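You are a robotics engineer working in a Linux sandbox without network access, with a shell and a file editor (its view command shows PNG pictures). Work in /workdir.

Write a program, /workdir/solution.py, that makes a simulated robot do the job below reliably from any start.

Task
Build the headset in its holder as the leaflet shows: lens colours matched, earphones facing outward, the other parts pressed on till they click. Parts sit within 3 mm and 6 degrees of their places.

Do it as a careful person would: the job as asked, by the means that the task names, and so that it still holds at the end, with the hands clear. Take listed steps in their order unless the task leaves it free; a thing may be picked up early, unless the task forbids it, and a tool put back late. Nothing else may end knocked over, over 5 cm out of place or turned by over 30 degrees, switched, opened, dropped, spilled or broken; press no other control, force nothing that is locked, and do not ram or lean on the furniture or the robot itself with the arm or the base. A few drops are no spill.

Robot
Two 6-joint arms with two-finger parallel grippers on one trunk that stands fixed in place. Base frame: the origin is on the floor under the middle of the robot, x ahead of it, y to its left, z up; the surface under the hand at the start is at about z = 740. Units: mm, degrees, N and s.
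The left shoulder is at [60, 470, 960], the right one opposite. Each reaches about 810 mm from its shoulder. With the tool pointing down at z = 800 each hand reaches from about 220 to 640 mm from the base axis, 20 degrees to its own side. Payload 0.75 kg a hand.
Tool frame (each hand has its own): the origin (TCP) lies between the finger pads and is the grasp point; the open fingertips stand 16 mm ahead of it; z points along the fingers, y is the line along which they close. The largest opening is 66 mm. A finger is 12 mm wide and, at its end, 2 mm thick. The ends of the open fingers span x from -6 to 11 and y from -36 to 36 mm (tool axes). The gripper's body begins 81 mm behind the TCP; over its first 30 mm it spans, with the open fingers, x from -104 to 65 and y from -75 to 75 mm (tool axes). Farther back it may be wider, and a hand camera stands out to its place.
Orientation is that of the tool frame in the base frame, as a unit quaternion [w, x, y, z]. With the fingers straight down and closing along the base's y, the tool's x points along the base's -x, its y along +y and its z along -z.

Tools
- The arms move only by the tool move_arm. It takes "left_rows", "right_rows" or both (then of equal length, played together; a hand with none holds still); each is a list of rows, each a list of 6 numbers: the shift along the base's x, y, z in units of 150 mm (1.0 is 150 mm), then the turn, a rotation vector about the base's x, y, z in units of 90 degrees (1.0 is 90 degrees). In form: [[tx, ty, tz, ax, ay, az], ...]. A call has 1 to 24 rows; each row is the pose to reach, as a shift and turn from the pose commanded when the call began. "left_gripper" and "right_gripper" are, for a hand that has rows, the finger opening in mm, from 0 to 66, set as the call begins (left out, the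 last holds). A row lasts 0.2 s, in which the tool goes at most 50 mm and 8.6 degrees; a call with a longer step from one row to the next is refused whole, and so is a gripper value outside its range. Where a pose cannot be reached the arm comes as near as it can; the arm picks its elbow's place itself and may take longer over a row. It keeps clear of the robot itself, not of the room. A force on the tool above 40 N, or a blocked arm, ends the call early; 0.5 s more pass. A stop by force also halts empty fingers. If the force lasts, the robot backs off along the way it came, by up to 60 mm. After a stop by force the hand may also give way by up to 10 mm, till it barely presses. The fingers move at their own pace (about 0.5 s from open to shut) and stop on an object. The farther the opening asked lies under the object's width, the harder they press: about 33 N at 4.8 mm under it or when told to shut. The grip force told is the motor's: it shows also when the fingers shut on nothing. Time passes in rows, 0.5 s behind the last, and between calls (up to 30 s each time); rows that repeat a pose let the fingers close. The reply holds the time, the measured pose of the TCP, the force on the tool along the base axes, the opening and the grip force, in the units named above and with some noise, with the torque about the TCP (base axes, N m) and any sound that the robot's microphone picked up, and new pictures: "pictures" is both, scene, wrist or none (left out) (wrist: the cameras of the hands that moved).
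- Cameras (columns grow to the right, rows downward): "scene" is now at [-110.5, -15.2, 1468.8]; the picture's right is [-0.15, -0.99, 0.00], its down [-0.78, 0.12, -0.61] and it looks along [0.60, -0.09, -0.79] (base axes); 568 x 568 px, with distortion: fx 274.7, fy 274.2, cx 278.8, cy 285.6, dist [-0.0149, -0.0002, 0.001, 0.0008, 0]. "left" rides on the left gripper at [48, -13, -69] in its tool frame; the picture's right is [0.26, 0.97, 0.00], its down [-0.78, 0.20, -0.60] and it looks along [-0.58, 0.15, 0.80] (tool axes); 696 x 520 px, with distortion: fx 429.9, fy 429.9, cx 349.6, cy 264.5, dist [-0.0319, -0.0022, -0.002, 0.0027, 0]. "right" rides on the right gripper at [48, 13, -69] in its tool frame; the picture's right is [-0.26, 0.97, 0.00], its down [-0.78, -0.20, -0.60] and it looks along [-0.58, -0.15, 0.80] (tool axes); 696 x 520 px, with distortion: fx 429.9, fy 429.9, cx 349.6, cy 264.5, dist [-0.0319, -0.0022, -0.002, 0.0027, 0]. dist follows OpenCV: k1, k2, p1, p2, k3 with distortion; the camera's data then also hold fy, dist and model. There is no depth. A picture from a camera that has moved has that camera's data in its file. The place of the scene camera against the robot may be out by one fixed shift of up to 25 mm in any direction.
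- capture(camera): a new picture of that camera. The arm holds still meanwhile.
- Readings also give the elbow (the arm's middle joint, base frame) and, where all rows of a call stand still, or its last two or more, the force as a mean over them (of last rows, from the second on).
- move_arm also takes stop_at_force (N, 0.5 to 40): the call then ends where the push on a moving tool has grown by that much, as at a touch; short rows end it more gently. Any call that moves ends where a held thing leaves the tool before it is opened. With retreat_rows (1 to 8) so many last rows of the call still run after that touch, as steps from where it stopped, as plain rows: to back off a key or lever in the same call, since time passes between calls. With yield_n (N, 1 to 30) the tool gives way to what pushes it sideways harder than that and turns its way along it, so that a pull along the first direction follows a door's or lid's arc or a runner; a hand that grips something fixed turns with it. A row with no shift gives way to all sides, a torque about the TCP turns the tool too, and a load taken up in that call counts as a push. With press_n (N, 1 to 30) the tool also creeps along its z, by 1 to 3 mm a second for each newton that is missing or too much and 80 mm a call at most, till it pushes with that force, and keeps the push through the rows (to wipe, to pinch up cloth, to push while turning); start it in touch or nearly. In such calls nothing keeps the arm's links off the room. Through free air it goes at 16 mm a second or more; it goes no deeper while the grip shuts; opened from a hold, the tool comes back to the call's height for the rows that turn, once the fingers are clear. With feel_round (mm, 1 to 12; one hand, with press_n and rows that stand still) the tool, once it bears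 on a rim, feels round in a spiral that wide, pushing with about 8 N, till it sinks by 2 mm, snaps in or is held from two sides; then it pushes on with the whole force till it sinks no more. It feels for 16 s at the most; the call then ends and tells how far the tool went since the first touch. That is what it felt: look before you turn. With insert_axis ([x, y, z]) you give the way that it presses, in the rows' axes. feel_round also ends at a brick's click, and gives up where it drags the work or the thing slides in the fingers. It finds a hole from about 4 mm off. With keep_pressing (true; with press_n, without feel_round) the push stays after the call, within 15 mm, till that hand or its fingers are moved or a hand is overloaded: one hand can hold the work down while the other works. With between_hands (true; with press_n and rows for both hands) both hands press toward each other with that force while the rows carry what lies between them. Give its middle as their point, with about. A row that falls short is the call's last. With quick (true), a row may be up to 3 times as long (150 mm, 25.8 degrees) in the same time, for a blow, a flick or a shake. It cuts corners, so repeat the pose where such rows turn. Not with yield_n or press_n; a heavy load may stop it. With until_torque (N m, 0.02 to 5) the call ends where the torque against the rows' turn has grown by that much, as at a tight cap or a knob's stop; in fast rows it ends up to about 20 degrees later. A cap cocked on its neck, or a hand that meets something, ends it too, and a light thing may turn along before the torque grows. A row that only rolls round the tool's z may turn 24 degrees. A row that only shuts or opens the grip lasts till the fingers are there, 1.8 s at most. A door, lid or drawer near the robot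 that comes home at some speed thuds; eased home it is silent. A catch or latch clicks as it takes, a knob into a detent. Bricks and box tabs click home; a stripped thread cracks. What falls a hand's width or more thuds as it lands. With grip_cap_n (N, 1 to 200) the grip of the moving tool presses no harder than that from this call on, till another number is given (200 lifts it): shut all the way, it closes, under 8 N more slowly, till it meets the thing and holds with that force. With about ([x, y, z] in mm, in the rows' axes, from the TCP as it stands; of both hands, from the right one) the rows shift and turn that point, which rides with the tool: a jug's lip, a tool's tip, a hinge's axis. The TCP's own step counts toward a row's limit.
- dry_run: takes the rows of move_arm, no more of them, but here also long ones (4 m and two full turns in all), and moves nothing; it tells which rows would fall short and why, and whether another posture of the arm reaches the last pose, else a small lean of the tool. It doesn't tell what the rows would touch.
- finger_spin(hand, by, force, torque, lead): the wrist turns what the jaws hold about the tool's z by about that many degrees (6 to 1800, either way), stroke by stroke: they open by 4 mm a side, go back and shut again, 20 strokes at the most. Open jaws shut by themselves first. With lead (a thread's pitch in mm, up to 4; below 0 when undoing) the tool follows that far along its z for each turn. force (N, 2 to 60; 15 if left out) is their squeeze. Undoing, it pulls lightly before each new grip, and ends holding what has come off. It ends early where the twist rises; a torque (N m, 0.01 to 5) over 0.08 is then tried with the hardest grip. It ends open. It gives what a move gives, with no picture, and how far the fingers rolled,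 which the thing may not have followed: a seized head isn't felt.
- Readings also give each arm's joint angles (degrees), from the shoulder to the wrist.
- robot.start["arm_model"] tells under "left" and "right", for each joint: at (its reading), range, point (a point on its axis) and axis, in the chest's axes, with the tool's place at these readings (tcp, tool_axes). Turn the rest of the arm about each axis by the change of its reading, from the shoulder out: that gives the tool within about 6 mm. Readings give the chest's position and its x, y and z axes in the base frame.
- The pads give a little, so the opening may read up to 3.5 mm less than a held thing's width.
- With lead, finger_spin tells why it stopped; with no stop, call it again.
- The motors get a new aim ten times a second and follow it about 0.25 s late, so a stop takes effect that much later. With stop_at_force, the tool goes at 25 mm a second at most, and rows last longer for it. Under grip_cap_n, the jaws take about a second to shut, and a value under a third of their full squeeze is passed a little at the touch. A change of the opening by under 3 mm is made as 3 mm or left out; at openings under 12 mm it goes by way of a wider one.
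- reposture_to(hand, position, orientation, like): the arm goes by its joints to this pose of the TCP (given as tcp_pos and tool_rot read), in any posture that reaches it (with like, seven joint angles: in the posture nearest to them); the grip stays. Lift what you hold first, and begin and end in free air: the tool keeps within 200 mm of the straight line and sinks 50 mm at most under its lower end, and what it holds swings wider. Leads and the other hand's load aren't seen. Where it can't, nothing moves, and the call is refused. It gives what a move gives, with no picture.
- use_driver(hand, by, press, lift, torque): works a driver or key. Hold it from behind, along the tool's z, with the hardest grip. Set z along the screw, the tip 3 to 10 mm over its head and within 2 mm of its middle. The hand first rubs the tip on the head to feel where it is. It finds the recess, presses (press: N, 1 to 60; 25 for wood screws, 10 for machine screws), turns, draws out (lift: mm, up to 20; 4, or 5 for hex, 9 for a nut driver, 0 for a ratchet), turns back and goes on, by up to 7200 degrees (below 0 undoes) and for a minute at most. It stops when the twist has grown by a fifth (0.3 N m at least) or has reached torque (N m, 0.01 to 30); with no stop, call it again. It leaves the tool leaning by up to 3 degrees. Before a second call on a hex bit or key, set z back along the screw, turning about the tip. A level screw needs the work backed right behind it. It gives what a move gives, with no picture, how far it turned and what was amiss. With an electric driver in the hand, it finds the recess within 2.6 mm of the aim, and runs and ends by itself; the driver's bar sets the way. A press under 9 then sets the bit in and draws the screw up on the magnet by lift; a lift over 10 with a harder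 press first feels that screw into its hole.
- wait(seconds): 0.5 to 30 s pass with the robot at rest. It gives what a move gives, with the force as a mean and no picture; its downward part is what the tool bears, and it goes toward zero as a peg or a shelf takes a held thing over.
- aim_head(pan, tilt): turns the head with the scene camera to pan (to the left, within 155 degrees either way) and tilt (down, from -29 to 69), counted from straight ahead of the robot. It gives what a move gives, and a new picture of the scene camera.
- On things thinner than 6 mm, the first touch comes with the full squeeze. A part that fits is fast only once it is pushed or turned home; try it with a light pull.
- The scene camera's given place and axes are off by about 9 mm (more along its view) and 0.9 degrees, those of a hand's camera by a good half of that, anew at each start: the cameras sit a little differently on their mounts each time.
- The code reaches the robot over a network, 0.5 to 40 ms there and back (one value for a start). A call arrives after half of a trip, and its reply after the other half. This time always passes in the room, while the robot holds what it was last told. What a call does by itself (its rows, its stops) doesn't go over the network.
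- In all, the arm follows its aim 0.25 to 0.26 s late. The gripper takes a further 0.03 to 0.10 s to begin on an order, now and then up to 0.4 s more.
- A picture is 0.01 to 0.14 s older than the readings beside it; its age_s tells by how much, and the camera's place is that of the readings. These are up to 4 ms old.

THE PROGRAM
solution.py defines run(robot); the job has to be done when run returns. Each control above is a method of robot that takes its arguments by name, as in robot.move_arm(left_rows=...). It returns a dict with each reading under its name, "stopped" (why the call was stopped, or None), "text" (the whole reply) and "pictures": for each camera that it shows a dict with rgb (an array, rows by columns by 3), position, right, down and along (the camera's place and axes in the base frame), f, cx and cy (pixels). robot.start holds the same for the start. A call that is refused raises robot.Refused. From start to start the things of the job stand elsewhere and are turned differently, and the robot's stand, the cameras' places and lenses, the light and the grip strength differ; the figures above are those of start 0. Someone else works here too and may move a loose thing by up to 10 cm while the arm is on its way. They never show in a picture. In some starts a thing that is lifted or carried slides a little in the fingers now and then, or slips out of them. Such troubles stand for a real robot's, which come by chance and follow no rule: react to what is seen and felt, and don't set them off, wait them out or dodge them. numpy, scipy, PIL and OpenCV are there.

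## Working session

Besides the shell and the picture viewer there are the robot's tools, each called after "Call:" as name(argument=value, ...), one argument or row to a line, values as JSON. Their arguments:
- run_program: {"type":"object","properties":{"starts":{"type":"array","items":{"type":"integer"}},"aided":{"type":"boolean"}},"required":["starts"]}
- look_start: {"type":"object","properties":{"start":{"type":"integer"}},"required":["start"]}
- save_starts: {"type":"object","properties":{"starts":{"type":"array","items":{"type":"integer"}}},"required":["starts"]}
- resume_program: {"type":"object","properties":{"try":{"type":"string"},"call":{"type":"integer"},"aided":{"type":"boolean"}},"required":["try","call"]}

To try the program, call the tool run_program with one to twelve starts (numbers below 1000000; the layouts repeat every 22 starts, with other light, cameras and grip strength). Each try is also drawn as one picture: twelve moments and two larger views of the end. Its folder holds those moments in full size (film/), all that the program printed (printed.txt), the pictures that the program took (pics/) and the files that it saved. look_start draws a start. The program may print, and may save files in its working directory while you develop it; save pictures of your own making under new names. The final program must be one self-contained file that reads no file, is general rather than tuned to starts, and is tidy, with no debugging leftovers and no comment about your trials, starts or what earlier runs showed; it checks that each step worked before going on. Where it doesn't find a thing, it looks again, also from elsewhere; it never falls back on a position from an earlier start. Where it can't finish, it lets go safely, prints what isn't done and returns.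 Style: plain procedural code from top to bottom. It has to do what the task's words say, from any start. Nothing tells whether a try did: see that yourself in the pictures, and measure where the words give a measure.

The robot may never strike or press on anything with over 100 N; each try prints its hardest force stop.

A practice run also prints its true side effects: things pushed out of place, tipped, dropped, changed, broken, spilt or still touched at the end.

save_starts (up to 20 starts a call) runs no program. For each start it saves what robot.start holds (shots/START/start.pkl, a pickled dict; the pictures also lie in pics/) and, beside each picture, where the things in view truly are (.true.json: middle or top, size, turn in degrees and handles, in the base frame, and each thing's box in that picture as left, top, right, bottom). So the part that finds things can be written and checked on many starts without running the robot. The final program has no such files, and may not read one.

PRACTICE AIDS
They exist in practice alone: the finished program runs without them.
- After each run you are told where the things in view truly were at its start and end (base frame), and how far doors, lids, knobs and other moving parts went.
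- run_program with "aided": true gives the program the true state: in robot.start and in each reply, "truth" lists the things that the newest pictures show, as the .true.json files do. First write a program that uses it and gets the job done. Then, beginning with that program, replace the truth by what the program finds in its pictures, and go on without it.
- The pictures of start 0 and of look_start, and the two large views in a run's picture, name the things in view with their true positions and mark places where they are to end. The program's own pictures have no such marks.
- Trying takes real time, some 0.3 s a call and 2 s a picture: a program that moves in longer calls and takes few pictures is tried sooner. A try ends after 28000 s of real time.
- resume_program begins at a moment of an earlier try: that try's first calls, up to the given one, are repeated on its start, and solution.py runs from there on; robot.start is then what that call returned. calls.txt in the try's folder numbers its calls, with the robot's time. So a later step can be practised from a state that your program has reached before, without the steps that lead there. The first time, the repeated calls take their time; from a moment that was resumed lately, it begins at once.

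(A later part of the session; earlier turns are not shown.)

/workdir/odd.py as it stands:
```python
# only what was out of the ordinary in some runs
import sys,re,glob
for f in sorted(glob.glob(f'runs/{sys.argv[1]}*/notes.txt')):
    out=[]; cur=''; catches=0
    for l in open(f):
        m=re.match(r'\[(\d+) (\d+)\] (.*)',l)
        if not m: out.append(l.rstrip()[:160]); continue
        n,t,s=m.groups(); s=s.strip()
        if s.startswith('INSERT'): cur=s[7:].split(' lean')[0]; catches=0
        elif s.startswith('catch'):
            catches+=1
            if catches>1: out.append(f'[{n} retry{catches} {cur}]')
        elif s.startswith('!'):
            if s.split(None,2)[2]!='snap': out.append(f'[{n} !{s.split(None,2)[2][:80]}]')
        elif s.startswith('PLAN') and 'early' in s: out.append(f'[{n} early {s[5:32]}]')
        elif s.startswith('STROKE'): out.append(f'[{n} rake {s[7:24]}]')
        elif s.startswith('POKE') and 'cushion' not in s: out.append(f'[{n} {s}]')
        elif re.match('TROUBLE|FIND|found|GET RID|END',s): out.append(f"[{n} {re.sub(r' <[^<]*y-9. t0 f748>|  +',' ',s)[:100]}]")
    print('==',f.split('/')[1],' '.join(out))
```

Call:
run_program(
  starts=[126,141,142,143,144,145,146,147,148,149,150,151],
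)

```text
start 126: the program ran to its end; ended at 775 s after 485 calls; force stops 0; side effects: none; picture: runs/029_start126/film.png
truly, at the start (base frame, mm): earphone middle [579.0, -123.0, 758.0], turned -19.0 degrees; earphone middle [373.0, -76.0, 758.0], turned -158.0 degrees; nose guard middle [316.0, -255.0, 747.0], turned -28.0 degrees; blue lens barrel middle [614.0, 164.0, 753.0], turned 38.0 degrees; orange lens barrel middle [308.0, 280.0, 753.0], turned 3.0 degrees; blue lens ring middle [323.0, 179.0, 745.0], turned 24.0 degrees; orange lens ring middle [315.0, 21.0, 745.0], turned 11.0 degrees; face cushion middle [510.0, 269.0, 759.0], turned 176.0 degrees; strap arm middle [417.0, -143.0, 808.0], turned 0.0 degrees; strap arm middle [477.0, -143.0, 808.0], turned 0.0 degrees; head band middle [460.0, -306.0, 761.0], turned 29.0 degrees; strap dial middle [532.0, 181.0, 747.0], turned 88.0 degrees; headset body middle [497.0, 35.0, 777.0], turned -90.0 degrees; short divider middle [557.0, -530.0, 766.0], turned -90.0 degrees; short divider middle [597.0, -530.0, 766.0], turned -90.0 degrees; long divider middle [637.0, -530.0, 766.0], turned -90.0 degrees
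truly, at the end (base frame, mm): earphone middle [496.0, -58.0, 856.0], turned -91.0 degrees; earphone middle [496.0, 127.0, 856.0], turned 90.0 degrees; nose guard middle [462.0, 35.0, 800.0], turned -90.0 degrees; blue lens barrel middle [499.0, 67.0, 801.0], turned 69.0 degrees; orange lens barrel middle [499.0, 3.0, 801.0], turned 124.0 degrees; blue lens ring middle [499.0, 67.0, 814.0], turned 153.0 degrees; orange lens ring middle [499.0, 3.0, 814.0], turned -61.0 degrees; face cushion middle [496.0, 35.0, 807.0], turned -90.0 degrees; strap arm middle [496.0, 122.0, 852.0], turned 90.0 degrees; strap arm middle [496.0, -52.0, 852.0], turned -91.0 degrees; head band middle [496.0, 35.0, 943.0], turned 90.0 degrees; strap dial middle [496.0, 35.0, 985.0], turned 120.0 degrees; short divider middle [557.0, -530.0, 766.0], turned -90.0 degrees; short divider middle [597.0, -530.0, 766.0], turned -90.0 degrees; long divider middle [637.0, -530.0, 766.0], turned -90.0 degrees

start 141: the program ran to its end; ended at 754 s after 491 calls; force stops 0; side effects: none; picture: runs/029_start141/film.png
truly, at the start (base frame, mm): earphone middle [581.0, -110.0, 758.0], turned -99.0 degrees; earphone middle [282.0, -225.0, 758.0], turned -76.0 degrees; nose guard middle [372.0, -56.0, 747.0], turned 25.0 degrees; blue lens barrel middle [375.0, 152.0, 753.0], turned -132.0 degrees; orange lens barrel middle [320.0, 66.0, 753.0], turned 40.0 degrees; blue lens ring middle [352.0, 318.0, 745.0], turned -15.0 degrees; orange lens ring middle [624.0, 100.0, 745.0], turned 168.0 degrees; face cushion middle [515.0, 281.0, 759.0], turned 79.0 degrees; strap arm middle [417.0, -143.0, 808.0], turned 0.0 degrees; strap arm middle [477.0, -143.0, 808.0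], turned 0.0 degrees; head band middle [468.0, -287.0, 761.0], turned -177.0 degrees; strap dial middle [305.0, 214.0, 747.0], turned -117.0 degrees; headset body middle [497.0, 35.0, 777.0], turned -90.0 degrees
truly, at the end (base frame, mm): earphone middle [496.0, -57.0, 856.0], turned -90.0 degrees; earphone middle [495.0, 128.0, 856.0], turned 91.0 degrees; nose guard middle [462.0, 36.0, 800.0], turned 90.0 degrees; blue lens barrel middle [499.0, 68.0, 801.0], turned -102.0 degrees; orange lens barrel middle [499.0, 4.0, 801.0], turned 86.0 degrees; blue lens ring middle [499.0, 68.0, 814.0], turned 45.0 degrees; orange lens ring middle [499.0, 4.0, 814.0], turned -178.0 degrees; face cushion middle [496.0, 36.0, 807.0], turned -90.0 degrees; strap arm middle [496.0, 123.0, 852.0], turned 91.0 degrees; strap arm middle [496.0, -51.0, 852.0], turned -90.0 degrees; head band middle [496.0, 36.0, 943.0], turned 90.0 degrees; strap dial middle [496.0, 36.0, 985.0], turned -13.0 degrees; short divider middle [557.0, -530.0, 766.0], turned -90.0 degrees; short divider middle [597.0, -530.0, 766.0], turned -90.0 degrees; long divider middle [637.0, -530.0, 766.0], turned -90.0 degrees

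start 142: the program ran to its end; ended at 1007 s after 615 calls; force stops 0; side effects: none; picture: runs/029_start142/film.png
truly, at the start (base frame, mm): earphone middle [458.0, 27.0, 758.0], turned -21.0 degrees; earphone middle [327.0, -302.0, 758.0], turned -73.0 degrees; nose guard middle [272.0, 119.0, 747.0], turned 102.0 degrees; blue lens barrel middle [396.0, 172.0, 753.0], turned 23.0 degrees; orange lens barrel middle [580.0, 46.0, 753.0], turned 39.0 degrees; blue lens ring middle [367.0, -176.0, 745.0], turned 99.0 degrees; orange lens ring middle [338.0, 43.0, 745.0], turned -105.0 degrees; face cushion middle [538.0, 157.0, 759.0], turned 169.0 degrees; strap arm middle [417.0, -293.0, 808.0], turned 0.0 degrees; strap arm middle [477.0, -293.0, 808.0], turned 0.0 degrees; head band middle [660.0, -370.0, 761.0], turned -23.0 degrees; strap dial middle [474.0, -375.0, 747.0], turned -58.0 degrees; headset body middle [497.0, -115.0, 777.0], turned -90.0 degrees
truly, at the end (base frame, mm): earphone middle [496.0, -208.0, 856.0], turned -90.0 degrees; earphone middle [496.0, -23.0, 856.0], turned 89.0 degrees; nose guard middle [462.0, -116.0, 800.0], turned 89.0 degrees; blue lens barrel middle [499.0, -84.0, 801.0], turned 84.0 degrees; orange lens barrel middle [499.0, -148.0, 801.0], turned -155.0 degrees; blue lens ring middle [499.0, -84.0, 814.0], turned 117.0 degrees; orange lens ring middle [499.0, -148.0, 814.0], turned -75.0 degrees; face cushion middle [496.0, -116.0, 807.0], turned -90.0 degrees; strap arm middle [496.0, -203.0, 852.0], turned 90.0 degrees; head band middle [496.0, -116.0, 943.0], turned 90.0 degrees; strap dial middle [496.0, -116.0, 985.0], turned 33.0 degrees; short divider middle [557.0, -680.0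, 766.0], turned -90.0 degrees; short divider middle [597.0, -680.0, 766.0], turned -90.0 degrees

start 143: the program ran to its end; ended at 778 s after 493 calls; force stops 0; side effects: none; picture: runs/029_start143/film.png
truly, at the start (base frame, mm): earphone middle [395.0, -248.0, 758.0], turned 98.0 degrees; earphone middle [517.0, -380.0, 758.0], turned -38.0 degrees; nose guard middle [596.0, -279.0, 747.0], turned 130.0 degrees; blue lens barrel middle [413.0, 196.0, 753.0], turned 50.0 degrees; orange lens barrel middle [421.0, -167.0, 753.0], turned -112.0 degrees; blue lens ring middle [348.0, 98.0, 745.0], turned -122.0 degrees; orange lens ring middle [359.0, -79.0, 745.0], turned 168.0 degrees; face cushion middle [573.0, 111.0, 759.0], turned 59.0 degrees; strap arm middle [467.0, -293.0, 808.0], turned 0.0 degrees; strap arm middle [527.0, -293.0, 808.0], turned 0.0 degrees; head band middle [662.0, -465.0, 761.0], turned -110.0 degrees; strap dial middle [435.0, 87.0, 747.0], turned -116.0 degrees; headset body middle [547.0, -115.0, 777.0], turned -90.0 degrees
truly, at the end (base frame, mm): earphone middle [546.0, -207.0, 856.0], turned -90.0 degrees; earphone middle [546.0, -22.0, 856.0], turned 89.0 degrees; nose guard middle [512.0, -114.0, 800.0], turned 89.0 degrees; blue lens barrel middle [549.0, -82.0, 801.0], turned 87.0 degrees; orange lens barrel middle [549.0, -146.0, 801.0], turned -127.0 degrees; blue lens ring middle [549.0, -82.0, 814.0], turned -104.0 degrees; orange lens ring middle [549.0, -146.0, 814.0], turned 19.0 degrees; face cushion middle [546.0, -114.0, 807.0], turned -90.0 degrees; strap arm middle [546.0, -201.0, 852.0], turned -90.0 degrees; head band middle [546.0, -114.0, 943.0], turned 90.0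 degrees; strap dial middle [546.0, -114.0, 985.0], turned -176.0 degrees

start 144: the program ran to its end; ended at 887 s after 575 calls; force stops 0; side effects: none; picture: runs/029_start144/film.png
truly, at the start (base frame, mm): earphone middle [404.0, -26.0, 758.0], turned -2.0 degrees; earphone middle [513.0, -208.0, 758.0], turned -96.0 degrees; nose guard middle [381.0, 68.0, 747.0], turned 97.0 degrees; blue lens barrel middle [633.0, 270.0, 753.0], turned 58.0 degrees; orange lens barrel middle [401.0, 290.0, 753.0], turned -148.0 degrees; blue lens ring middle [360.0, 147.0, 745.0], turned -83.0 degrees; orange lens ring middle [429.0, 150.0, 745.0], turned -95.0 degrees; face cushion middle [517.0, 242.0, 759.0], turned 90.0 degrees; strap arm middle [467.0, -143.0, 808.0], turned 0.0 degrees; strap arm middle [527.0, -143.0, 808.0], turned 0.0 degrees; head band middle [639.0, -310.0, 761.0], turned -98.0 degrees; strap dial middle [674.0, 140.0, 747.0], turned 112.0 degrees; headset body middle [547.0, 35.0, 777.0], turned -90.0 degrees
truly, at the end (base frame, mm): earphone middle [546.0, -57.0, 856.0], turned -91.0 degrees; earphone middle [547.0, 128.0, 856.0], turned 89.0 degrees; nose guard middle [512.0, 36.0, 800.0], turned -91.0 degrees; blue lens barrel middle [549.0, 68.0, 801.0], turned -2.0 degrees; orange lens barrel middle [549.0, 4.0, 801.0], turned 61.0 degrees; blue lens ring middle [549.0, 68.0, 814.0], turned -25.0 degrees; orange lens ring middle [549.0, 4.0, 814.0], turned -154.0 degrees; face cushion middle [546.0, 36.0, 807.0], turned -90.0 degrees; strap arm middle [547.0, 123.0, 852.0], turned -91.0 degrees; head band middle [546.0, 36.0, 943.0], turned 90.0 degrees; strap dial middle [546.0, 36.0, 985.0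], turned 79.0 degrees; short divider middle [607.0, -530.0, 766.0], turned -90.0 degrees; short divider middle [647.0, -530.0, 766.0], turned -90.0 degrees

start 145: the program ran to its end; ended at 859 s after 522 calls; force stops 0; side effects: none; picture: runs/029_start145/film.png
truly, at the start (base frame, mm): earphone middle [321.0, -53.0, 758.0], turned 103.0 degrees; earphone middle [575.0, -210.0, 758.0], turned -119.0 degrees; nose guard middle [330.0, -159.0, 747.0], turned 105.0 degrees; blue lens barrel middle [437.0, 99.0, 753.0], turned 157.0 degrees; orange lens barrel middle [435.0, 210.0, 753.0], turned 14.0 degrees; blue lens ring middle [395.0, -150.0, 745.0], turned 97.0 degrees; orange lens ring middle [331.0, 51.0, 745.0], turned -74.0 degrees; face cushion middle [586.0, 179.0, 759.0], turned -87.0 degrees; strap arm middle [417.0, -243.0, 808.0], turned 0.0 degrees; strap arm middle [477.0, -243.0, 808.0], turned 0.0 degrees; head band middle [597.0, -348.0, 761.0], turned -124.0 degrees; strap dial middle [294.0, -235.0, 747.0], turned -25.0 degrees; headset body middle [497.0, -65.0, 777.0], turned -90.0 degrees
truly, at the end (base frame, mm): earphone middle [496.0, -158.0, 856.0], turned -90.0 degrees; earphone middle [496.0, 26.0, 856.0], turned 91.0 degrees; nose guard middle [462.0, -66.0, 800.0], turned 89.0 degrees; blue lens barrel middle [499.0, -34.0, 801.0], turned -127.0 degrees; orange lens barrel middle [499.0, -98.0, 801.0], turned -107.0 degrees; blue lens ring middle [499.0, -34.0, 814.0], turned -172.0 degrees; orange lens ring middle [499.0, -98.0, 814.0], turned -149.0 degrees; face cushion middle [496.0, -66.0, 807.0], turned -90.0 degrees; strap arm middle [496.0, 21.0, 852.0], turned -89.0 degrees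; strap arm middle [496.0, -153.0, 852.0], turned -90.0 degrees; head band middle [496.0, -66.0, 943.0], turned 90.0 degrees; strap dial middle [496.0, -66.0, 985.0], turned -113.0 degrees; short divider middle [557.0, -630.0, 766.0], turned -90.0 degrees; short divider middle [597.0, -630.0, 766.0], turned -90.0 degrees

start 146: the program ran to its end; ended at 830 s after 519 calls; force stops 2, the hardest at 40 N; side effects: none; picture: runs/029_start146/film.png
truly, at the start (base frame, mm): earphone middle [451.0, -122.0, 758.0], turned 26.0 degrees; earphone middle [672.0, -155.0, 758.0], turned -164.0 degrees; nose guard middle [536.0, 151.0, 747.0], turned 6.0 degrees; blue lens barrel middle [352.0, 137.0, 753.0], turned -22.0 degrees; orange lens barrel middle [644.0, 142.0, 753.0], turned 146.0 degrees; blue lens ring middle [437.0, -34.0, 745.0], turned 6.0 degrees; orange lens ring middle [365.0, 30.0, 745.0], turned -166.0 degrees; face cushion middle [411.0, 276.0, 759.0], turned 155.0 degrees; strap arm middle [467.0, -193.0, 808.0], turned 0.0 degrees; strap arm middle [527.0, -193.0, 808.0], turned 0.0 degrees; head band middle [505.0, -393.0, 761.0], turned -165.0 degrees; strap dial middle [569.0, 206.0, 747.0], turned 75.0 degrees; headset body middle [547.0, -15.0, 777.0], turned -90.0 degrees
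truly, at the end (base frame, mm): earphone middle [546.0, 77.0, 856.0], turned 91.0 degrees; earphone middle [546.0, -108.0, 856.0], turned -90.0 degrees; nose guard middle [512.0, -15.0, 800.0], turned 88.0 degrees; blue lens barrel middle [549.0, 15.0, 804.0], turned 99.0 degrees; orange lens barrel middle [549.0, -47.0, 801.0], turned 147.0 degrees; blue lens ring middle [548.0, 14.0, 816.0], turned -24.0 degrees; orange lens ring middle [549.0, -47.0, 814.0], turned -133.0 degrees; face cushion middle [546.0, -15.0, 807.0], turned -90.0 degrees; strap arm middle [546.0, 72.0, 852.0], turned 91.0 degrees; strap arm middle [546.0, -102.0, 852.0], turned -90.0 degrees; head band middle [546.0, -15.0, 943.0], turned 90.0 degrees; strap dial middle [546.0, -15.0, 985.0], turned 106.0 degrees; short divider middle [607.0, -580.0, 766.0], turned -90.0 degrees; short divider middle [647.0, -580.0, 766.0], turned -90.0 degrees

start 147: the program ran to its end; ended at 896 s after 534 calls; force stops 0; side effects: none; picture: runs/029_start147/film.png
truly, at the start (base frame, mm): earphone middle [373.0, -278.0, 758.0], turned 0.0 degrees; earphone middle [435.0, -28.0, 758.0], turned -175.0 degrees; nose guard middle [410.0, -192.0, 747.0], turned -66.0 degrees; blue lens barrel middle [364.0, 45.0, 753.0], turned -145.0 degrees; orange lens barrel middle [435.0, 218.0, 753.0], turned 72.0 degrees; blue lens ring middle [393.0, -116.0, 745.0], turned 29.0 degrees; orange lens ring middle [444.0, 52.0, 745.0], turned 130.0 degrees; face cushion middle [612.0, 213.0, 759.0], turned 123.0 degrees; strap arm middle [467.0, -193.0, 808.0], turned 0.0 degrees; strap arm middle [527.0, -193.0, 808.0], turned 0.0 degrees; head band middle [626.0, -270.0, 761.0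], turned 78.0 degrees; strap dial middle [659.0, -86.0, 747.0], turned -75.0 degrees; headset body middle [547.0, -15.0, 777.0], turned -90.0 degrees
truly, at the end (base frame, mm): earphone middle [546.0, -108.0, 856.0], turned -90.0 degrees; earphone middle [546.0, 77.0, 856.0], turned 90.0 degrees; nose guard middle [512.0, -16.0, 800.0], turned -90.0 degrees; blue lens barrel middle [549.0, 16.0, 801.0], turned -101.0 degrees; orange lens barrel middle [549.0, -48.0, 801.0], turned 132.0 degrees; blue lens ring middle [549.0, 17.0, 814.0], turned 44.0 degrees; orange lens ring middle [549.0, -48.0, 814.0], turned 117.0 degrees; face cushion middle [546.0, -16.0, 807.0], turned -90.0 degrees; strap arm middle [546.0, 71.0, 852.0], turned -90.0 degrees; strap arm middle [546.0, -103.0, 852.0], turned -90.0 degrees; head band middle [546.0, -16.0, 943.0], turned 90.0 degrees; strap dial middle [546.0, -16.0, 985.0], turned -62.0 degrees; short divider middle [607.0, -580.0, 766.0], turned -90.0 degrees; short divider middle [647.0, -580.0, 766.0], turned -90.0 degrees

start 148: the program ran to its end; ended at 804 s after 490 calls; force stops 0; side effects: none; picture: runs/029_start148/film.png
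truly, at the start (base frame, mm): earphone middle [579.0, -123.0, 758.0], turned -19.0 degrees; earphone middle [373.0, -76.0, 758.0], turned -158.0 degrees; nose guard middle [316.0, -255.0, 747.0], turned -28.0 degrees; blue lens barrel middle [614.0, 164.0, 753.0], turned 38.0 degrees; orange lens barrel middle [308.0, 280.0, 753.0], turned 3.0 degrees; blue lens ring middle [323.0, 179.0, 745.0], turned 24.0 degrees; orange lens ring middle [315.0, 21.0, 745.0], turned 11.0 degrees; face cushion middle [510.0, 269.0, 759.0], turned 176.0 degrees; strap arm middle [417.0, -143.0, 808.0], turned 0.0 degrees; strap arm middle [477.0, -143.0, 808.0], turned 0.0 degrees; head band middle [460.0, -306.0, 761.0], turned 29.0 degrees; strap dial middle [532.0, 181.0, 747.0], turned 88.0 degrees; headset body middle [497.0, 35.0, 777.0], turned -90.0 degrees
truly, at the end (base frame, mm): earphone middle [496.0, -58.0, 856.0], turned -90.0 degrees; earphone middle [496.0, 127.0, 856.0], turned 90.0 degrees; nose guard middle [462.0, 35.0, 800.0], turned -90.0 degrees; blue lens barrel middle [499.0, 67.0, 801.0], turned 69.0 degrees; orange lens barrel middle [499.0, 3.0, 801.0], turned -131.0 degrees; blue lens ring middle [499.0, 67.0, 814.0], turned 160.0 degrees; orange lens ring middle [499.0, 3.0, 814.0], turned 72.0 degrees; face cushion middle [496.0, 35.0, 807.0], turned -90.0 degrees; strap arm middle [496.0, 122.0, 852.0], turned 90.0 degrees; strap arm middle [496.0, -52.0, 852.0], turned -90.0 degrees; head band middle [496.0, 35.0, 943.0], turned 90.0 degrees; strap dial middle [496.0, 35.0, 985.0], turned 118.0 degrees; short divider middle [557.0, -530.0, 766.0], turned -90.0 degrees; short divider middle [597.0, -530.0, 766.0], turned -90.0 degrees;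 long divider middle [637.0, -530.0, 766.0], turned -90.0 degrees

start 149: the program ran to its end; ended at 728 s after 456 calls; force stops 0; side effects: none; picture: runs/029_start149/film.png
truly, at the start (base frame, mm): earphone middle [354.0, -325.0, 758.0], turned -119.0 degrees; earphone middle [329.0, -55.0, 758.0], turned -149.0 degrees; nose guard middle [418.0, 246.0, 747.0], turned -111.0 degrees; blue lens barrel middle [349.0, 197.0, 753.0], turned 7.0 degrees; orange lens barrel middle [399.0, 131.0, 753.0], turned 177.0 degrees; blue lens ring middle [332.0, -256.0, 745.0], turned -26.0 degrees; orange lens ring middle [388.0, -142.0, 745.0], turned 2.0 degrees; face cushion middle [585.0, 142.0, 759.0], turned 12.0 degrees; strap arm middle [417.0, -243.0, 808.0], turned 0.0 degrees; strap arm middle [477.0, -243.0, 808.0], turned 0.0 degrees; head band middle [715.0, -361.0, 761.0], turned 160.0 degrees; strap dial middle [303.0, 130.0, 747.0], turned 172.0 degrees; headset body middle [497.0, -65.0, 777.0], turned -90.0 degrees; short divider middle [557.0, -630.0, 766.0], turned -90.0 degrees; short divider middle [597.0, -630.0, 766.0], turned -90.0 degrees; long divider middle [637.0, -630.0, 766.0], turned -90.0 degrees
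truly, at the end (base frame, mm): earphone middle [496.0, -158.0, 856.0], turned -90.0 degrees; earphone middle [496.0, 27.0, 856.0], turned 91.0 degrees; nose guard middle [462.0, -66.0, 800.0], turned 90.0 degrees; blue lens barrel middle [499.0, -34.0, 801.0], turned 98.0 degrees; orange lens barrel middle [499.0, -98.0, 801.0], turned 102.0 degrees; blue lens ring middle [499.0, -34.0, 814.0], turned 93.0 degrees; orange lens ring middle [499.0, -98.0, 814.0], turned 168.0 degrees; face cushion middle [496.0, -66.0, 807.0], turned -90.0 degrees; strap arm middle [496.0, 21.0, 852.0], turned 91.0 degrees; strap arm middle [496.0, -153.0, 852.0], turned -90.0 degrees; head band middle [496.0, -66.0, 943.0], turned 90.0 degrees; strap dial middle [496.0, -66.0, 985.0], turned 144.0 degrees; short divider middle [557.0, -630.0, 766.0], turned -90.0 degrees; short divider middle [597.0, -630.0, 766.0], turned -90.0 degrees

start 150: the program ran to its end; ended at 918 s after 552 calls; force stops 0; side effects: none; picture: runs/029_start150/film.png
truly, at the start (base frame, mm): earphone middle [348.0, -22.0, 758.0], turned 124.0 degrees; earphone middle [307.0, 147.0, 758.0], turned -99.0 degrees; nose guard middle [625.0, 72.0, 747.0], turned 126.0 degrees; blue lens barrel middle [333.0, 394.0, 753.0], turned -177.0 degrees; orange lens barrel middle [577.0, 283.0, 753.0], turned -22.0 degrees; blue lens ring middle [320.0, 305.0, 745.0], turned -135.0 degrees; orange lens ring middle [297.0, -128.0, 745.0], turned 77.0 degrees; face cushion middle [451.0, 293.0, 759.0], turned 119.0 degrees; strap arm middle [417.0, -93.0, 808.0], turned 0.0 degrees; strap arm middle [477.0, -93.0, 808.0], turned 0.0 degrees; head band middle [572.0, -237.0, 761.0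], turned 66.0 degrees; strap dial middle [431.0, -270.0, 747.0], turned -138.0 degrees; headset body middle [497.0, 85.0, 777.0], turned -90.0 degrees
truly, at the end (base frame, mm): earphone middle [496.0, -8.0, 856.0], turned -90.0 degrees; earphone middle [496.0, 177.0, 856.0], turned 90.0 degrees; nose guard middle [462.0, 84.0, 800.0], turned 90.0 degrees; blue lens barrel middle [499.0, 116.0, 801.0], turned 2.0 degrees; orange lens barrel middle [499.0, 52.0, 801.0], turned -6.0 degrees; blue lens ring middle [499.0, 116.0, 814.0], turned 62.0 degrees; orange lens ring middle [499.0, 52.0, 814.0], turned 106.0 degrees; face cushion middle [496.0, 84.0, 807.0], turned -90.0 degrees; strap arm middle [496.0, 171.0, 852.0], turned 90.0 degrees; strap arm middle [496.0, -3.0, 852.0], turned -90.0 degrees; head band middle [496.0, 84.0, 943.0], turned 90.0 degrees; strap dial middle [496.0, 84.0, 985.0], turned 177.0 degrees; short divider middle [557.0, -480.0, 766.0], turned -90.0 degrees; short divider middle [597.0, -480.0, 766.0], turned -90.0 degrees; long divider middle [637.0, -480.0, 766.0], turned -90.0 degrees

start 151: the program ran to its end; ended at 947 s after 583 calls; force stops 0; side effects: none; picture: runs/029_start151/film.png
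truly, at the start (base frame, mm): earphone middle [359.0, -139.0, 758.0], turned -105.0 degrees; earphone middle [298.0, 126.0, 758.0], turned 131.0 degrees; nose guard middle [527.0, -219.0, 747.0], turned -6.0 degrees; blue lens barrel middle [455.0, 297.0, 753.0], turned 30.0 degrees; orange lens barrel middle [362.0, 219.0, 753.0], turned 101.0 degrees; blue lens ring middle [607.0, -2.0, 745.0], turned -111.0 degrees; orange lens ring middle [338.0, 32.0, 745.0], turned -135.0 degrees; face cushion middle [496.0, 175.0, 759.0], turned 3.0 degrees; strap arm middle [417.0, -193.0, 808.0], turned 0.0 degrees; strap arm middle [477.0, -193.0, 808.0], turned 0.0 degrees; head band middle [556.0, -333.0, 761.0], turned 176.0 degrees; strap dial middle [613.0, -113.0, 747.0], turned -103.0 degrees; headset body middle [497.0, -15.0, 777.0], turned -90.0 degrees
truly, at the end (base frame, mm): earphone middle [496.0, 76.0, 856.0], turned 91.0 degrees; earphone middle [496.0, -109.0, 856.0], turned -90.0 degrees; nose guard middle [462.0, -16.0, 800.0], turned -90.0 degrees; blue lens barrel middle [499.0, 16.0, 801.0], turned 166.0 degrees; orange lens barrel middle [499.0, -48.0, 801.0], turned 148.0 degrees; blue lens ring middle [499.0, 16.0, 814.0], turned -96.0 degrees; orange lens ring middle [499.0, -48.0, 814.0], turned -92.0 degrees; face cushion middle [496.0, -16.0, 807.0], turned -90.0 degrees; strap arm middle [496.0, 71.0, 852.0], turned 91.0 degrees; strap arm middle [496.0, -103.0, 852.0], turned -90.0 degrees; head band middle [496.0, -16.0, 943.0], turned 90.0 degrees; strap dial middle [496.0, -16.0, 985.0], turned -162.0 degrees; short divider middle [557.0, -580.0, 766.0], turned -90.0 degrees; short divider middle [597.0, -580.0, 766.0], turned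 -90.0 degrees; long divider middle [637.0, -580.0, 766.0], turned -90.0 degrees
```

```bash
cd /workdir; python3 odd.py 029 | cut -c1-190 | head -120; grep -h END runs/029*/notes.txt; cat runs/029*/printed.txt
```

```text
== 029_start126 [41 FIND nose guard [ 314. -253. 747.]] [45 found [ 314. -253. 747.] tilt 90] [45 early right earphone 5.07 right 1] [485 END {'clicks': 10, 'pops': 0}]
== 029_start141 [41 FIND orange lens barrel [322. 69. 753.]] [45 found [322. 69. 753.] tilt 0] [45 FIND head band [ 471. -284. 760.]] [50 found [ 470. -284. 761.] tilt 82] [50 early right ea
== 029_start142 [39 FIND left earphone [ 336. -300. 758.]] [43 found [ 335. -300. 758.] tilt 0] [283 retry2 face cushion right] [303 retry3 face cushion right] [321 retry4 face cushion right
== 029_start143 [39 FIND head band [ 664. -464. 761.]] [43 found [ 662. -464. 760.] tilt 82] [81 TROUBLE the nose guard isn't where it was] [85 FIND nose guard [409. -1. 752.]] [89 found [42
== 029_start144 [45 FIND orange lens barrel [404. 291. 753.]] [49 found [405. 290. 753.] tilt 0] [49 FIND head band [ 644. -309. 760.]] [54 found [ 644. -310. 760.] tilt 82] [54 early strap 
== 029_start145 [47 FIND orange lens barrel unknown] [88 found [432. 208. 753.] tilt 0] [88 early left earphone 5.1 right 13 ] [522 END {'clicks': 10, 'pops': 0}]
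== 029_start146 [39 FIND head band [ 500. -391. 760.]] [43 found [ 500. -390. 760.] tilt 82] [43 early right earphone 6.2 right 17] [196 !stopped in row 5 (left hand): the force on the tool 
== 029_start147 [39 FIND right earphone [ 374. -279. 758.]] [43 found [ 375. -279. 758.] tilt 0] [43 early strap dial inf left 0 body ] [43 rake strap dial (np.fl] [79 FIND strap dial [ 659.
== 029_start148 [41 FIND nose guard [ 314. -254. 747.]] [45 found [ 314. -254. 747.] tilt 90] [45 early right earphone 5.04 right 1] [472 retry2 strap dial left] [490 END {'clicks': 10, 'pop
== 029_start149 [39 FIND blue lens barrel [345. 197. 753.]] [43 found [345. 196. 753.] tilt 0] [43 FIND blue lens ring [ 331. -257. 745.]] [48 found [ 331. -257. 745.] tilt 0] [48 FIND head 
== 029_start150 [41 FIND head band [ 571. -242. 760.]] [45 found [ 571. -243. 760.] tilt 82] [45 rake nose guard (np.fl] [83 FIND nose guard [633. 103. 746.]] [87 found [632. 106. 746.] tilt
== 029_start151 [45 FIND nose guard [ 525. -217. 747.]] [49 found [ 525. -217. 747.] tilt 90] [49 rake blue lens ring (n] [85 FIND blue lens ring [629. -68. 745.]] [89 found [629. -70. 745.]
[485 775] END {'clicks': 10, 'pops': 0}
[491 754] END {'clicks': 10, 'pops': 0}
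[615 1007] END {'clicks': 10, 'pops': 0}
[493 778] END {'clicks': 10, 'pops': 0}
[575 887] END {'clicks': 10, 'pops': 0}
[522 859] END {'clicks': 10, 'pops': 0}
[519 830] END {'clicks': 10, 'pops': 0}
[534 896] END {'clicks': 10, 'pops': 0}
[490 804] END {'clicks': 10, 'pops': 0}
[456 728] END {'clicks': 10, 'pops': 0}
[552 918] END {'clicks': 10, 'pops': 0}
[583 947] END {'clicks': 10, 'pops': 0}
```

```bash
cd /workdir; grep -v '] obs' runs/029_start146/notes.txt | sed -n '/MARK build blue lens barrel/,/MARK build face/p' | cut -c1-170
```

```text
[135 211] MARK build blue lens barrel
[135 211] PLAN blue lens barrel 2.74 left 592 body [ 3. 32. 48.] 
[135 211] TAKE blue lens barrel left 592 lean 29
[148 228]  grip 0.77 40.3 [346. 140. 789.]  
[148 228] INSERT blue lens barrel left lean 29 [ 39.  53.  57.  17.  40. 150.]
[150 233]  grip 0.67 40.3 [-2.7  2.7 29.5  0.7  0.9 -0. ]  
[150 233]  catch [-0.7  0.7]
[155 240]   bear l 6 [-4.  2.  6.] [ 1.5 -1.7  4.7 -3.7 -3.9 -0.3]  
[156 242]   bear l 6 [12. -9. -0.] [ 0.4  1.6  3.7 -3.6 -4.  -0.1]  
[157 244]   bear l 8 [0. 0. 3.] [-0.2  2.4  2.7  0.4 -0.1  0.1]  
[158 244]  grip 0.7 40.3 [-0.1  0.8  3.2  0.6 -0.1 -0.2]  
[159 246]   bear l 7 [-6.  5.  7.] [ 0.6  0.3  2.7  0.3 -0.2 -0.2]  
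[160 248]   bear l 12 [-3.  2.  9.] [ 0.5  0.4  1.9  0.3 -0.2 -0.1]  
[161 250]   ! move_arm snap 
[161 250]   bear l 18 [ 6. -6. 13.] [ 0.4  0.4 -0.   0.3 -0.4 -0.2]  
[162 252]   bear l 6 [ 0. -1.  8.] [ 0.5  0.2  0.   0.3 -0.4 -0.4]  
[163 252]  grip 0.72 40.3 [ 0.1  0.5  0.3  0.6 -0.5 -0.4]  
[165 255]  let go [-1.6  3.  -6.7  1.3 -0.1 -0.4]  
[166 255] MARK build orange lens barrel
[166 255] PLAN orange lens barrel 4.42 left 281 body [  3. -32.  48.] 
[166 255] TAKE orange lens barrel left 281 lean 37
[178 267]  grip 0.75 40.3 [637. 146. 787.]  
[178 267] INSERT orange lens barrel left lean 37 [ 44.  60.  48.  18.  34. 153.]
[180 271]  grip 0.56 40.3 [-1.8 -1.3 34.3  0.3  0.  -0.6]  
[180 271]  catch [-0.7  0.7]
[185 278]   bear l 6 [-4.  5.  7.] [ 0.5 -0.8  4.6 -3.8 -3.8 -0.5]  
[186 280]   bear l 6 [ 16. -15.  -3.] [-0.7  0.6  4.9 -3.9 -4.2 -0.1]  
[187 282]   bear l 8 [ 4. -4.  3.] [-1.1  1.4  4.1  0.1 -0.2  0.1]  
[188 282]  grip 0.65 40.3 [-0.6  0.6  4.7 -2.  -1.5  0.2]  
[189 284]   bear l 7 [ 0. -3.  0.] [-0.3  0.5  4.3 -0.1 -0.7  0. ]  
[190 286]   bear l 12 [ 6. -8.  2.] [-0.3  0.3  3.8  0.1 -0.5 -0.2]  
[191 288]   bear l 18 [ 6. -8.  6.] [-0.3  0.4  2.8  0.1 -0.6 -0.1]  
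[192 290]   bear l 24 [ 14. -17.  11.] [-0.1  0.4  2.2  0.2 -0.3  0.1]  
[193 292]   bear l 29 [ 6. -9. 16.] [-0.1  0.4  1.8  0.2  0.   0.3]  
[194 294]   bear l 34 [  9. -12.  19.] [-0.2  0.7  1.8 -0.1 -0.2  0.5]  
[195 296]   bear l 38 [ 12. -16.  22.] [-0.2  0.4  1.5  0.  -0.1  0.5]  
[196 298]   ! move_arm  stopped in row 5 (left hand): the force on the tool passed its limit at 40 N (the readings are from after the stop); the commanded pose is now the
[196 298] TROUBLE the left arm stopped: stopped in row 5 (left hand): the force on the tool passed its limit at 40 N (the readings are from after the stop); the commanded
[200 302]  let go [-0.3  0.9  2.7 -0.6 -0.1  0.3]  
[201 302] FIND orange lens barrel [543. -42. 803.]  
[206 312]  found [542. -42. 803.]   tilt 5
[206 312] MARK build orange lens barrel
[206 312] POKE orange lens barrel
[213 327]   bear r 5 [0. 0. 9.] [543. -42. 804.]  
[214 329]   bear r 10 [-6. -5. 14.] [543. -42. 804.]  
[215 331]   ! move_arm snap 
[215 331]   bear r 15 [-4. -4. 17.] [543. -42. 804.]  
[216 333]   bear r 6 [-7. -7.  9.] [543. -42. 804.]  
[217 334] MARK build blue lens ring
[217 334] PLAN blue lens ring 3.51 left 1624 body [ 3. 32. 68.] 
[217 334] TAKE blue lens ring left 1624 lean 29
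[228 353]  grip 0.7 44.5 [431. -31. 781.]  
[228 353] INSERT blue lens ring left lean 29 [ 39.  52.  56.  16.  42. 151.]
[231 363]  grip 0.8 44.5 [-0.4 -1.9 30.1  1.   0.4  0.3]  
[231 363]  catch [ 0.7 -0.7]
[236 370]   bear l 6 [ 3. -3.  4.] [-1.7  2.   5.3 -4.2 -4.7 -0.3]  
[237 372]   bear l 6 [-5.  3.  3.] [-0.2  0.2  3.8 -4.1 -4.2 -0. ]  
[238 375]   bear l 8 [-8.  6.  3.] [-0.4  0.9  2.1  0.4  0.3  0.1]  
[239 375]  grip 0.82 44.5 [-0.2  0.8  2.3  1.   0.3 -0. ]  
[240 377]   bear l 7 [-4.  1.  6.] [-0.3  0.7  1.8  0.3 -0.2 -0.4]  
[241 379]   bear l 12 [ 5. -4. 10.] [ 0.   0.5  1.6  0.3 -0.  -0.3]  
[242 381]   bear l 18 [-0. -1. 13.] [-0.2  0.7  1.4  0.3 -0.4 -0.3]  
[243 383]   bear l 24 [ 3. -5. 17.] [-0.   0.6  0.9  0.4 -0.5 -0.3]  
[244 385]   ! move_arm snap 
[244 385]   bear l 29 [ 4. -7. 20.] [ 0.2  0.4 -0.2  0.3 -0.7 -0.8]  
[245 387]   bear l 6 [ 1. -1.  6.] [ 0.1  0.4  0.3  0.3 -0.8 -1.2]  
[246 387]  grip 0.83 44.5 [ 0.1  0.2  0.4 -0.2 -0.9 -1.1]  
[248 390]  let go [-2.4  1.7 -4.1  0.2 -0.2 -1.1]  
[249 390] MARK build orange lens ring
[249 390] PLAN orange lens ring 3.16 right 1832 body [  3. -32.  68.] 
[249 390] TAKE orange lens ring right 1832 lean 29
[262 410]  grip 0.65 44.8 [357.  34. 787.]  
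[262 410] INSERT orange lens ring right lean 29 [42. 49. 62. -0. 38. -5.]
[264 413]  grip 0.71 44.8 [ 4.4 -1.1 33.1  0.1  0.3 -0.2]  
[264 413]  catch [0.7 0.7]
[268 420]   bear r 6 [-4. -4.  6.] [-2.9 -2.8  5.   4.  -4.3  0.1]  
[269 422]   bear r 6 [-6. -6.  3.] [-0.6 -0.7  4.4  3.9 -4.3 -0.2]  
[270 424]   bear r 8 [-6. -5.  4.] [-0.2 -1.1  1.3 -0.2  0.1 -0. ]  
[271 424]  grip 0.77 44.8 [-0.4 -0.1  1.4  0.3 -0.1 -0.1]  
[272 427]   bear r 7 [-5. -6.  7.] [-0.3 -0.5  1.2  0.1 -0.1 -0.2]  
[273 429]   bear r 12 [-3. -4. 10.] [-0.6 -0.7  0.9 -0.1  0.   0. ]  
[274 431]   bear r 18 [-4. -3. 16.] [-0.5 -0.5  0.6 -0.3  0.4 -0.1]  
[275 433]   bear r 24 [-0. -2. 19.] [-0.8 -0.9  0.4 -0.4  0.3 -0. ]  
[276 435]   ! move_arm snap 
[276 435]   bear r 29 [ 1. -2. 22.] [-0.6 -0.8 -0.7 -0.1  0.2 -0.4]  
[277 437]   bear r 6 [-2. -2.  8.] [-0.4 -0.9 -0.4 -0.1  0.1 -0.3]  
[278 437]  grip 0.77 44.8 [-0.2  0.  -0.   0.4 -0.7 -0.4]  
[280 440]  let go [-2.6 -1.9 -6.9 -0.2  0.  -0.3]  
[281 440] MARK build face cushion
```

```bash
cd /workdir; grep -v '] obs' runs/029_start146/notes.txt | sed -n '/MARK build face/,$p' | cut -c1-150 | head -150
```

```text
[281 440] MARK build face cushion
[281 440] PLAN face cushion 4.04 left 759 body [ 0.  0. 48.] 
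[281 440] TAKE face cushion left 759 lean 22
[292 455]  grip 0.73 8.1 [409. 289. 791.]  
[292 455] INSERT face cushion left lean 22 [ 39.  54.  52.  22.  59. 120.]
[294 460]  grip 0.36 9.5 [ 0.   2.9 26.2  0.3  0.8  0.2]  
[294 460]  catch [ 1. -1.]
[299 467]   bear l 6 [-8.  5.  4.] [-4.5  3.3  2.3  1.4  1.7 -0.4]  
[300 470]   bear l 6 [-1.  1.  4.] [ 1.6  0.6 -0.5  1.6  1.8  0. ]  
[301 472]   bear l 8 [ 8. -7.  4.] [1.7 0.7 0.2 0.5 0.1 0.2]  
[302 472]  grip 0.46 11.2 [-0.7  1.3 -1.7  3.6  1.5  0.1]  
[303 476]   bear l 7 [-3.  3. 15.] [ 0.   0.1  1.9  0.2  0.1 -0.2]  
[304 478]   bear l 6 [-0.  0. 10.] [-0.1  0.2  2.   0.2 -0.  -0.2]  
[305 478]  grip 0.49 11.2 [0.3 0.6 2.2 0.6 0.  0.1]  
[307 482]  let go [-0.2  0.3  2.3  0.7 -0.1 -0. ]  
[308 482] POKE face cushion
[313 494]   bear l 5 [-2.  1.  8.] [0.2 0.4 0.6 0.3 1.1 0. ]  
[318 504]   bear r 5 [3. 2. 8.] [-0.1  0.   1.9 -0.7  1.2 -0.1]  
[319 506]   bear l 10 [ 2. -2. 13.] [-0.1  0.   1.9 -0.7  1.2 -0.1]  
[320 508]   bear r 10 [ 2.  2. 11.] [-0.1  0.   1.9 -0.7  1.2 -0.1]  
[321 510]   ! move_arm snap 
[321 510]   bear l 15 [-2.  3. 15.] [-0.1  0.   1.9 -0.7  1.2 -0.1]  
[322 512]   bear l 6 [ 1. -0. 11.] [-0.1  0.   1.9 -0.7  1.2 -0.1]  
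[323 514]   bear r 6 [ 1.  0. 10.] [-0.1  0.   1.9 -0.7  1.2 -0.1]  
[325 517] MARK build left strap arm
[325 517] PLAN left strap arm 9.99 right 291 body [ 0. 87. 48.] 
[325 517] TAKE left strap arm right 291 lean 67
[338 539]  grip 0.68 23.0 [ 460. -189.  847.]  
[338 539] INSERT left strap arm right lean 66 [ 37.  67.  34.  66.  50. -85.]
[341 548]  grip 0.7 23.0 [-2.1 -3.5 45.9 -2.1  0.3  0. ]  
[341 548]  catch [-1. -1.]
[346 554]   bear r 4 [7. 5. 3.] [ 4.2  3.2 18.6  6.5 -6.6 -0. ]  
[347 556]   bear r 4 [12. 10. -3.] [-1.2 -3.3 11.   5.7 -6.1  0.2]  
[348 558]   bear r 6 [-8. -7.  3.] [-2.1 -5.2  6.8 -1.3 -0.1  0.1]  
[349 558]  grip 0.73 22.7 [-1.4 -3.7  7.1 -0.4 -0.6  0. ]  
[350 560]   bear r 7 [-8. -6.  6.] [-0.5 -3.7  1.1 -0.7  0.1  0.1]  
[351 562]   bear r 4 [-10.  -8.   4.] [ 0.6  0.1  1.2 -0.3  0.1 -0.2]  
[352 564]   bear r 12 [-8. -7. 13.] [ 1.4  0.5  0.8 -0.3 -0.2  0. ]  
[353 566]   bear r 18 [-5. -6. 17.] [ 0.8 -0.3  0.6 -0.6 -0.9  0.3]  
[354 568]   bear r 24 [-9. -7. 22.] [ 1.  -1.   0.3 -1.  -0.8  0.2]  
[355 570]   ! move_arm snap 
[355 570] TROUBLE the right arm stopped: out of reach
[359 573]  let go [ -4.2 -12.2 -35.   -3.2   0.2   0.5]  
[360 573] MARK build right strap arm
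[360 573] PLAN right strap arm 1.29 right 15 body [  0. -87.  48.] 
[360 573] TAKE right strap arm right 15 lean 22
[361 580]   ! move_arm  stopped in row 23 (right hand): the force on the tool passed its limit at 40 N (the readings are from after the stop); the com
[361 580] TROUBLE the right arm stopped: stopped in row 23 (right hand): the force on the tool passed its limit at 40 N (the readings are from after t
[365 584] FIND right strap arm [ 521. -189.  808.]  
[369 589]  found [ 515. -188.  808.]   tilt 6
[369 589] MARK build right strap arm
[369 589] PLAN right strap arm 1.46 right 81 body [  0. -87.  48.] 
[369 589] TAKE right strap arm right 81 lean 24
[382 607]  grip 0.67 4.8 [ 514. -188.  846.]  
[382 607] INSERT right strap arm right lean 22 [ 43.  45.  59. -19.  58.  50.]
[384 612]  grip 0.72 4.8 [-2.   2.7 40.9 -0.2  0.8 -0.3]  
[384 612]  catch [-1. -1.]
[389 618]   bear r 4 [-2. -2.  4.] [ 2.6  1.3 18.1  6.  -6.1 -0.2]  
[390 620]   bear r 4 [11. 10. -1.] [-0.9 -0.9 14.3  6.  -6.2  0.1]  
[391 622]   bear r 6 [-5. -6.  0.] [-2.5 -1.8 12.2 -0.3  0.6  0. ]  
[392 622]  grip 0.71 5.0 [-0.6 -0.3 12.4  0.8 -0.9 -0.2]  
[393 625]   bear r 7 [-7. -7.  0.] [-3.2  0.1  2.  -0.6  0.8  0.4]  
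[394 627]   bear r 4 [-8. -7.  2.] [-1.2  1.3  1.5 -0.3  0.1  0.4]  
[395 629]   bear r 12 [-4. -4.  9.] [-0.7  1.6  1.  -0.1  0.2  0.5]  
[396 631]   bear r 18 [-3. -3. 15.] [-1.   2.   0.8  0.4  0.4  0.1]  
[397 632]   ! move_arm snap 
[397 632]   bear r 24 [-5. -4. 19.] [-1.2  1.1 -0.6  0.3  0.7  0.1]  
[398 634]   bear r 6 [1. 4. 8.] [-0.8  1.7 -0.3  0.4  1.  -0. ]  
[399 634]  grip 0.71 4.8 [-0.4  0.3 -0.1  0.1  0.6  0.2]  
[401 638]  let go [-2.3 -1.8 -5.  -0.4  0.9  0.3]  
[402 638] MARK build left earphone
[402 638] PLAN left earphone 3.97 left 89 body [ 0. 87. 98.] 
[402 638] TAKE left earphone left 89 lean 37
[412 654]  grip 0.69 22.7 [ 445. -118.  788.]  
[412 654] INSERT left earphone left lean 38 [  48.   42.   72.  -39.   44. -108.]
[415 665]  grip 0.66 22.7 [ -0.2  -1.7 100.5  -0.2  -0.8   0. ]  
[415 665]  catch [ 1. -1.]
[419 671]   bear l 4 [1. 0. 4.] [-3.2  3.3 77.8 -6.5 -6.5  0.1]  
[420 673]   bear l 4 [-6.  7.  1.] [-2.2  0.5 76.  -6.3 -5.7  0. ]  
[421 675]   bear l 6 [-5.  7.  2.] [-0.7  0.8 75.7 -0.   0.2 -0.1]  
[422 675]  grip 0.6 22.7 [-0.8  0.8 75.9 -0.3 -0.4  0. ]  
[423 677]   bear l 7 [-1.  1.  3.] [-1.8  1.7 75.8 -0.1 -0.  -0. ]  
[424 682]   bear l 4 [ 2. -1.  2.] [-0.8  1.1  0.1  0.   0.1  0.2]  
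[425 684]   bear l 6 [ 2. -3.  3.] [-0.1  0.6 -0.5  0.1 -0.2  0.1]  
[426 684]  grip 0.59 22.7 [-0.  -0.2 -0.2 -0.1  0.8 -0.1]  
[428 688]  let go [-2.5  1.2 -4.3 -0.1  1.7 -0.2]  
[429 688] MARK build right earphone
[429 688] PLAN right earphone 1.78 right 112 body [  0. -87.  98.] 
[429 688] TAKE right earphone right 112 lean 30
[440 706]  grip 0.74 32.8 [ 623. -208.  793.]  
[440 706] INSERT right earphone right lean 30 [ 28.  45.  63.  29.  59. 105.]
[442 709]  grip 0.7 32.8 [  0.5   0.9 100.5   0.2   0.2   0.3]  
[442 709]  catch [1. 1.]
[447 716]   bear r 4 [-2. -1.  2.] [-2.2 -4.1 78.4  5.8 -6.5  0.4]  
[448 718]   bear r 4 [-8. -5. -1.] [-0.   0.4 75.2  5.4 -6.   0.1]  
[449 720]   bear r 6 [-10.  -5.  -2.] [ 0.7 -0.3 70.6 -1.   0.3  0.1]  
[450 720]  grip 0.66 32.8 [ 0.2 -0.7 70.5 -1.2  0.5  0.2]  
[451 723]   bear r 7 [-8. -4. -2.] [-3.2 -2.  59.  -1.4  0.7  0.2]  
[452 727]   bear r 4 [ 1. -2.  6.] [ 1.4  0.4 -0.1 -0.6  0.2  0.6]  
[453 729]   bear r 6 [-5. -4.  7.] [ 1.4  0.3  0.  -0.3 -0.1 -0. ]  
[454 729]  grip 0.6 32.8 [ 0.4 -0.   0.  -0.6  0.2  0.2]  
[456 732]  let go [-1.5 -1.2 -6.6 -1.3  0.6  0.6]  
[457 732] MARK build head band
[457 732] PLAN head band 3.02 right 120 body [  0.   0. 160.] 
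[457 732] TAKE head band right 120 lean 7
[466 743]  grip 0.69 29.1 [ 496. -388.  797.]  
[466 743] INSERT head band right lean 89 [  61.   48.   73. -109.   63. -145.]
[469 752]  grip 0.62 29.1 [-2.5  2.  33.  -0.6  0.8  0.1]  
[469 752]  catch [1. 1.]
[474 758]   bear r 5 [-2. -4.  4.] [-4.2  0.5 13.7  0.1 -5.7  0.4]  
[475 760]   bear r 5 [-4. -7. -0.] [-0.3  1.2  6.1 -0.8 -4.7  0.2]  
[476 762]   bear r 7 [-0. -0. -3.] [-0.9  1.1  2.5 -0.5  1.5  0.3]  
[477 762]  grip 0.65 29.1 [-0.8  1.2  2.9 -0.4  1.5  0.3]  
[478 764]   bear r 7 [-2. -4.  5.] [-0.5  1.1  1.1  0.2  0.4  0.3]  
[479 766]   bear r 4 [-2. -3.  2.] [-0.7  1.1  1.5 -0.1  0.5  0.2]  
[480 768]   bear r 12 [-4. -7. 11.] [-0.3  2.1  0.8  0.3  0.8 -0. ]  
[481 770]   bear r 18 [-1. -3. 17.] [-1.   2.2  0.4  0.5  1.   0.3]  
[482 772]   ! move_arm snap 
[482 772]   bear r 24 [-1. -1. 21.] [-2.   2.1 -0.9  0.7  1.3  0.4]  
[483 774]   bear r 6 [1. 5. 5.] [-2.1  2.4 -0.4  0.8  1.5  0.5]  
[484 774]  grip 0.64 29.1 [-1.1  1.4  0.2  0.4  0.5  0.4]  
[486 776]  let go [-2.7  0.7 -4.8  0.2  1.3  0.6]  
[487 776] MARK build strap dial
[487 776] PLAN strap dial 4.89 left 1242 body [  0.   0. 238.] 
[487 776] TAKE strap dial left 1242 lean 44
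[498 796]  grip 0.72 32.5 [562. 210. 783.]  
[498 796] INSERT strap dial left lean 44 [ 41.  39.  55.  20.  42. 152.]
[500 800]  grip 0.7 32.5 [-4.   0.2 29.  -0.1  0.4 -0.6]  
[500 800]  catch [ 0.7 -0.7]
[505 806]   bear l 5 [-2.  0.  3.] [-2.2  1.7  7.7 -7.7 -7.8 -0.1]  
[506 808]   bear l 5 [-6.  6.  1.] [ 0.4  0.4  2.9 -7.4 -7.3  0.2]  
[507 810]   bear l 7 [-6.  5. -1.] [-0.6  0.7  2.2  0.9  0.3  0.2]  
[508 810]  grip 0.54 32.5 [-0.6  0.7  2.1  0.5  0.4  0.2]  
[509 813]   bear l 7 [ 7. -6.  5.] [-0.3  0.5  1.8  0.2 -0.4  0. ]  
[510 815]   bear l 12 [ 8. -8.  8.] [-0.6  1.1  1.7  0.2 -0.1 -0.1]  
[511 817]   bear l 18 [ 8. -7. 13.] [-0.5  1.3  1.2  0.5 -0.2 -0. ]  
[512 819]   bear l 24 [  9. -10.  19.] [-0.5  1.3  0.9  0.4 -0.4  0.1]  
[513 821]   ! move_arm snap 
[513 821]   bear l 29 [-3.  1. 18.] [-1.5  1.8 -0.1  0.8 -0.   0. ]  
[514 823]   bear l 6 [ 0. -1.  4.] [-1.3  1.7  0.2  1.   0.1  0.3]  
[515 823]  grip 0.55 32.5 [-0.4  0.6  0.6 -0.4 -0.5  0.3]  
[517 826]  let go [ 2.   2.8  0.8 -0.4 -0.6  0.5]  
[519 830] END {'clicks': 10, 'pops': 0}
```

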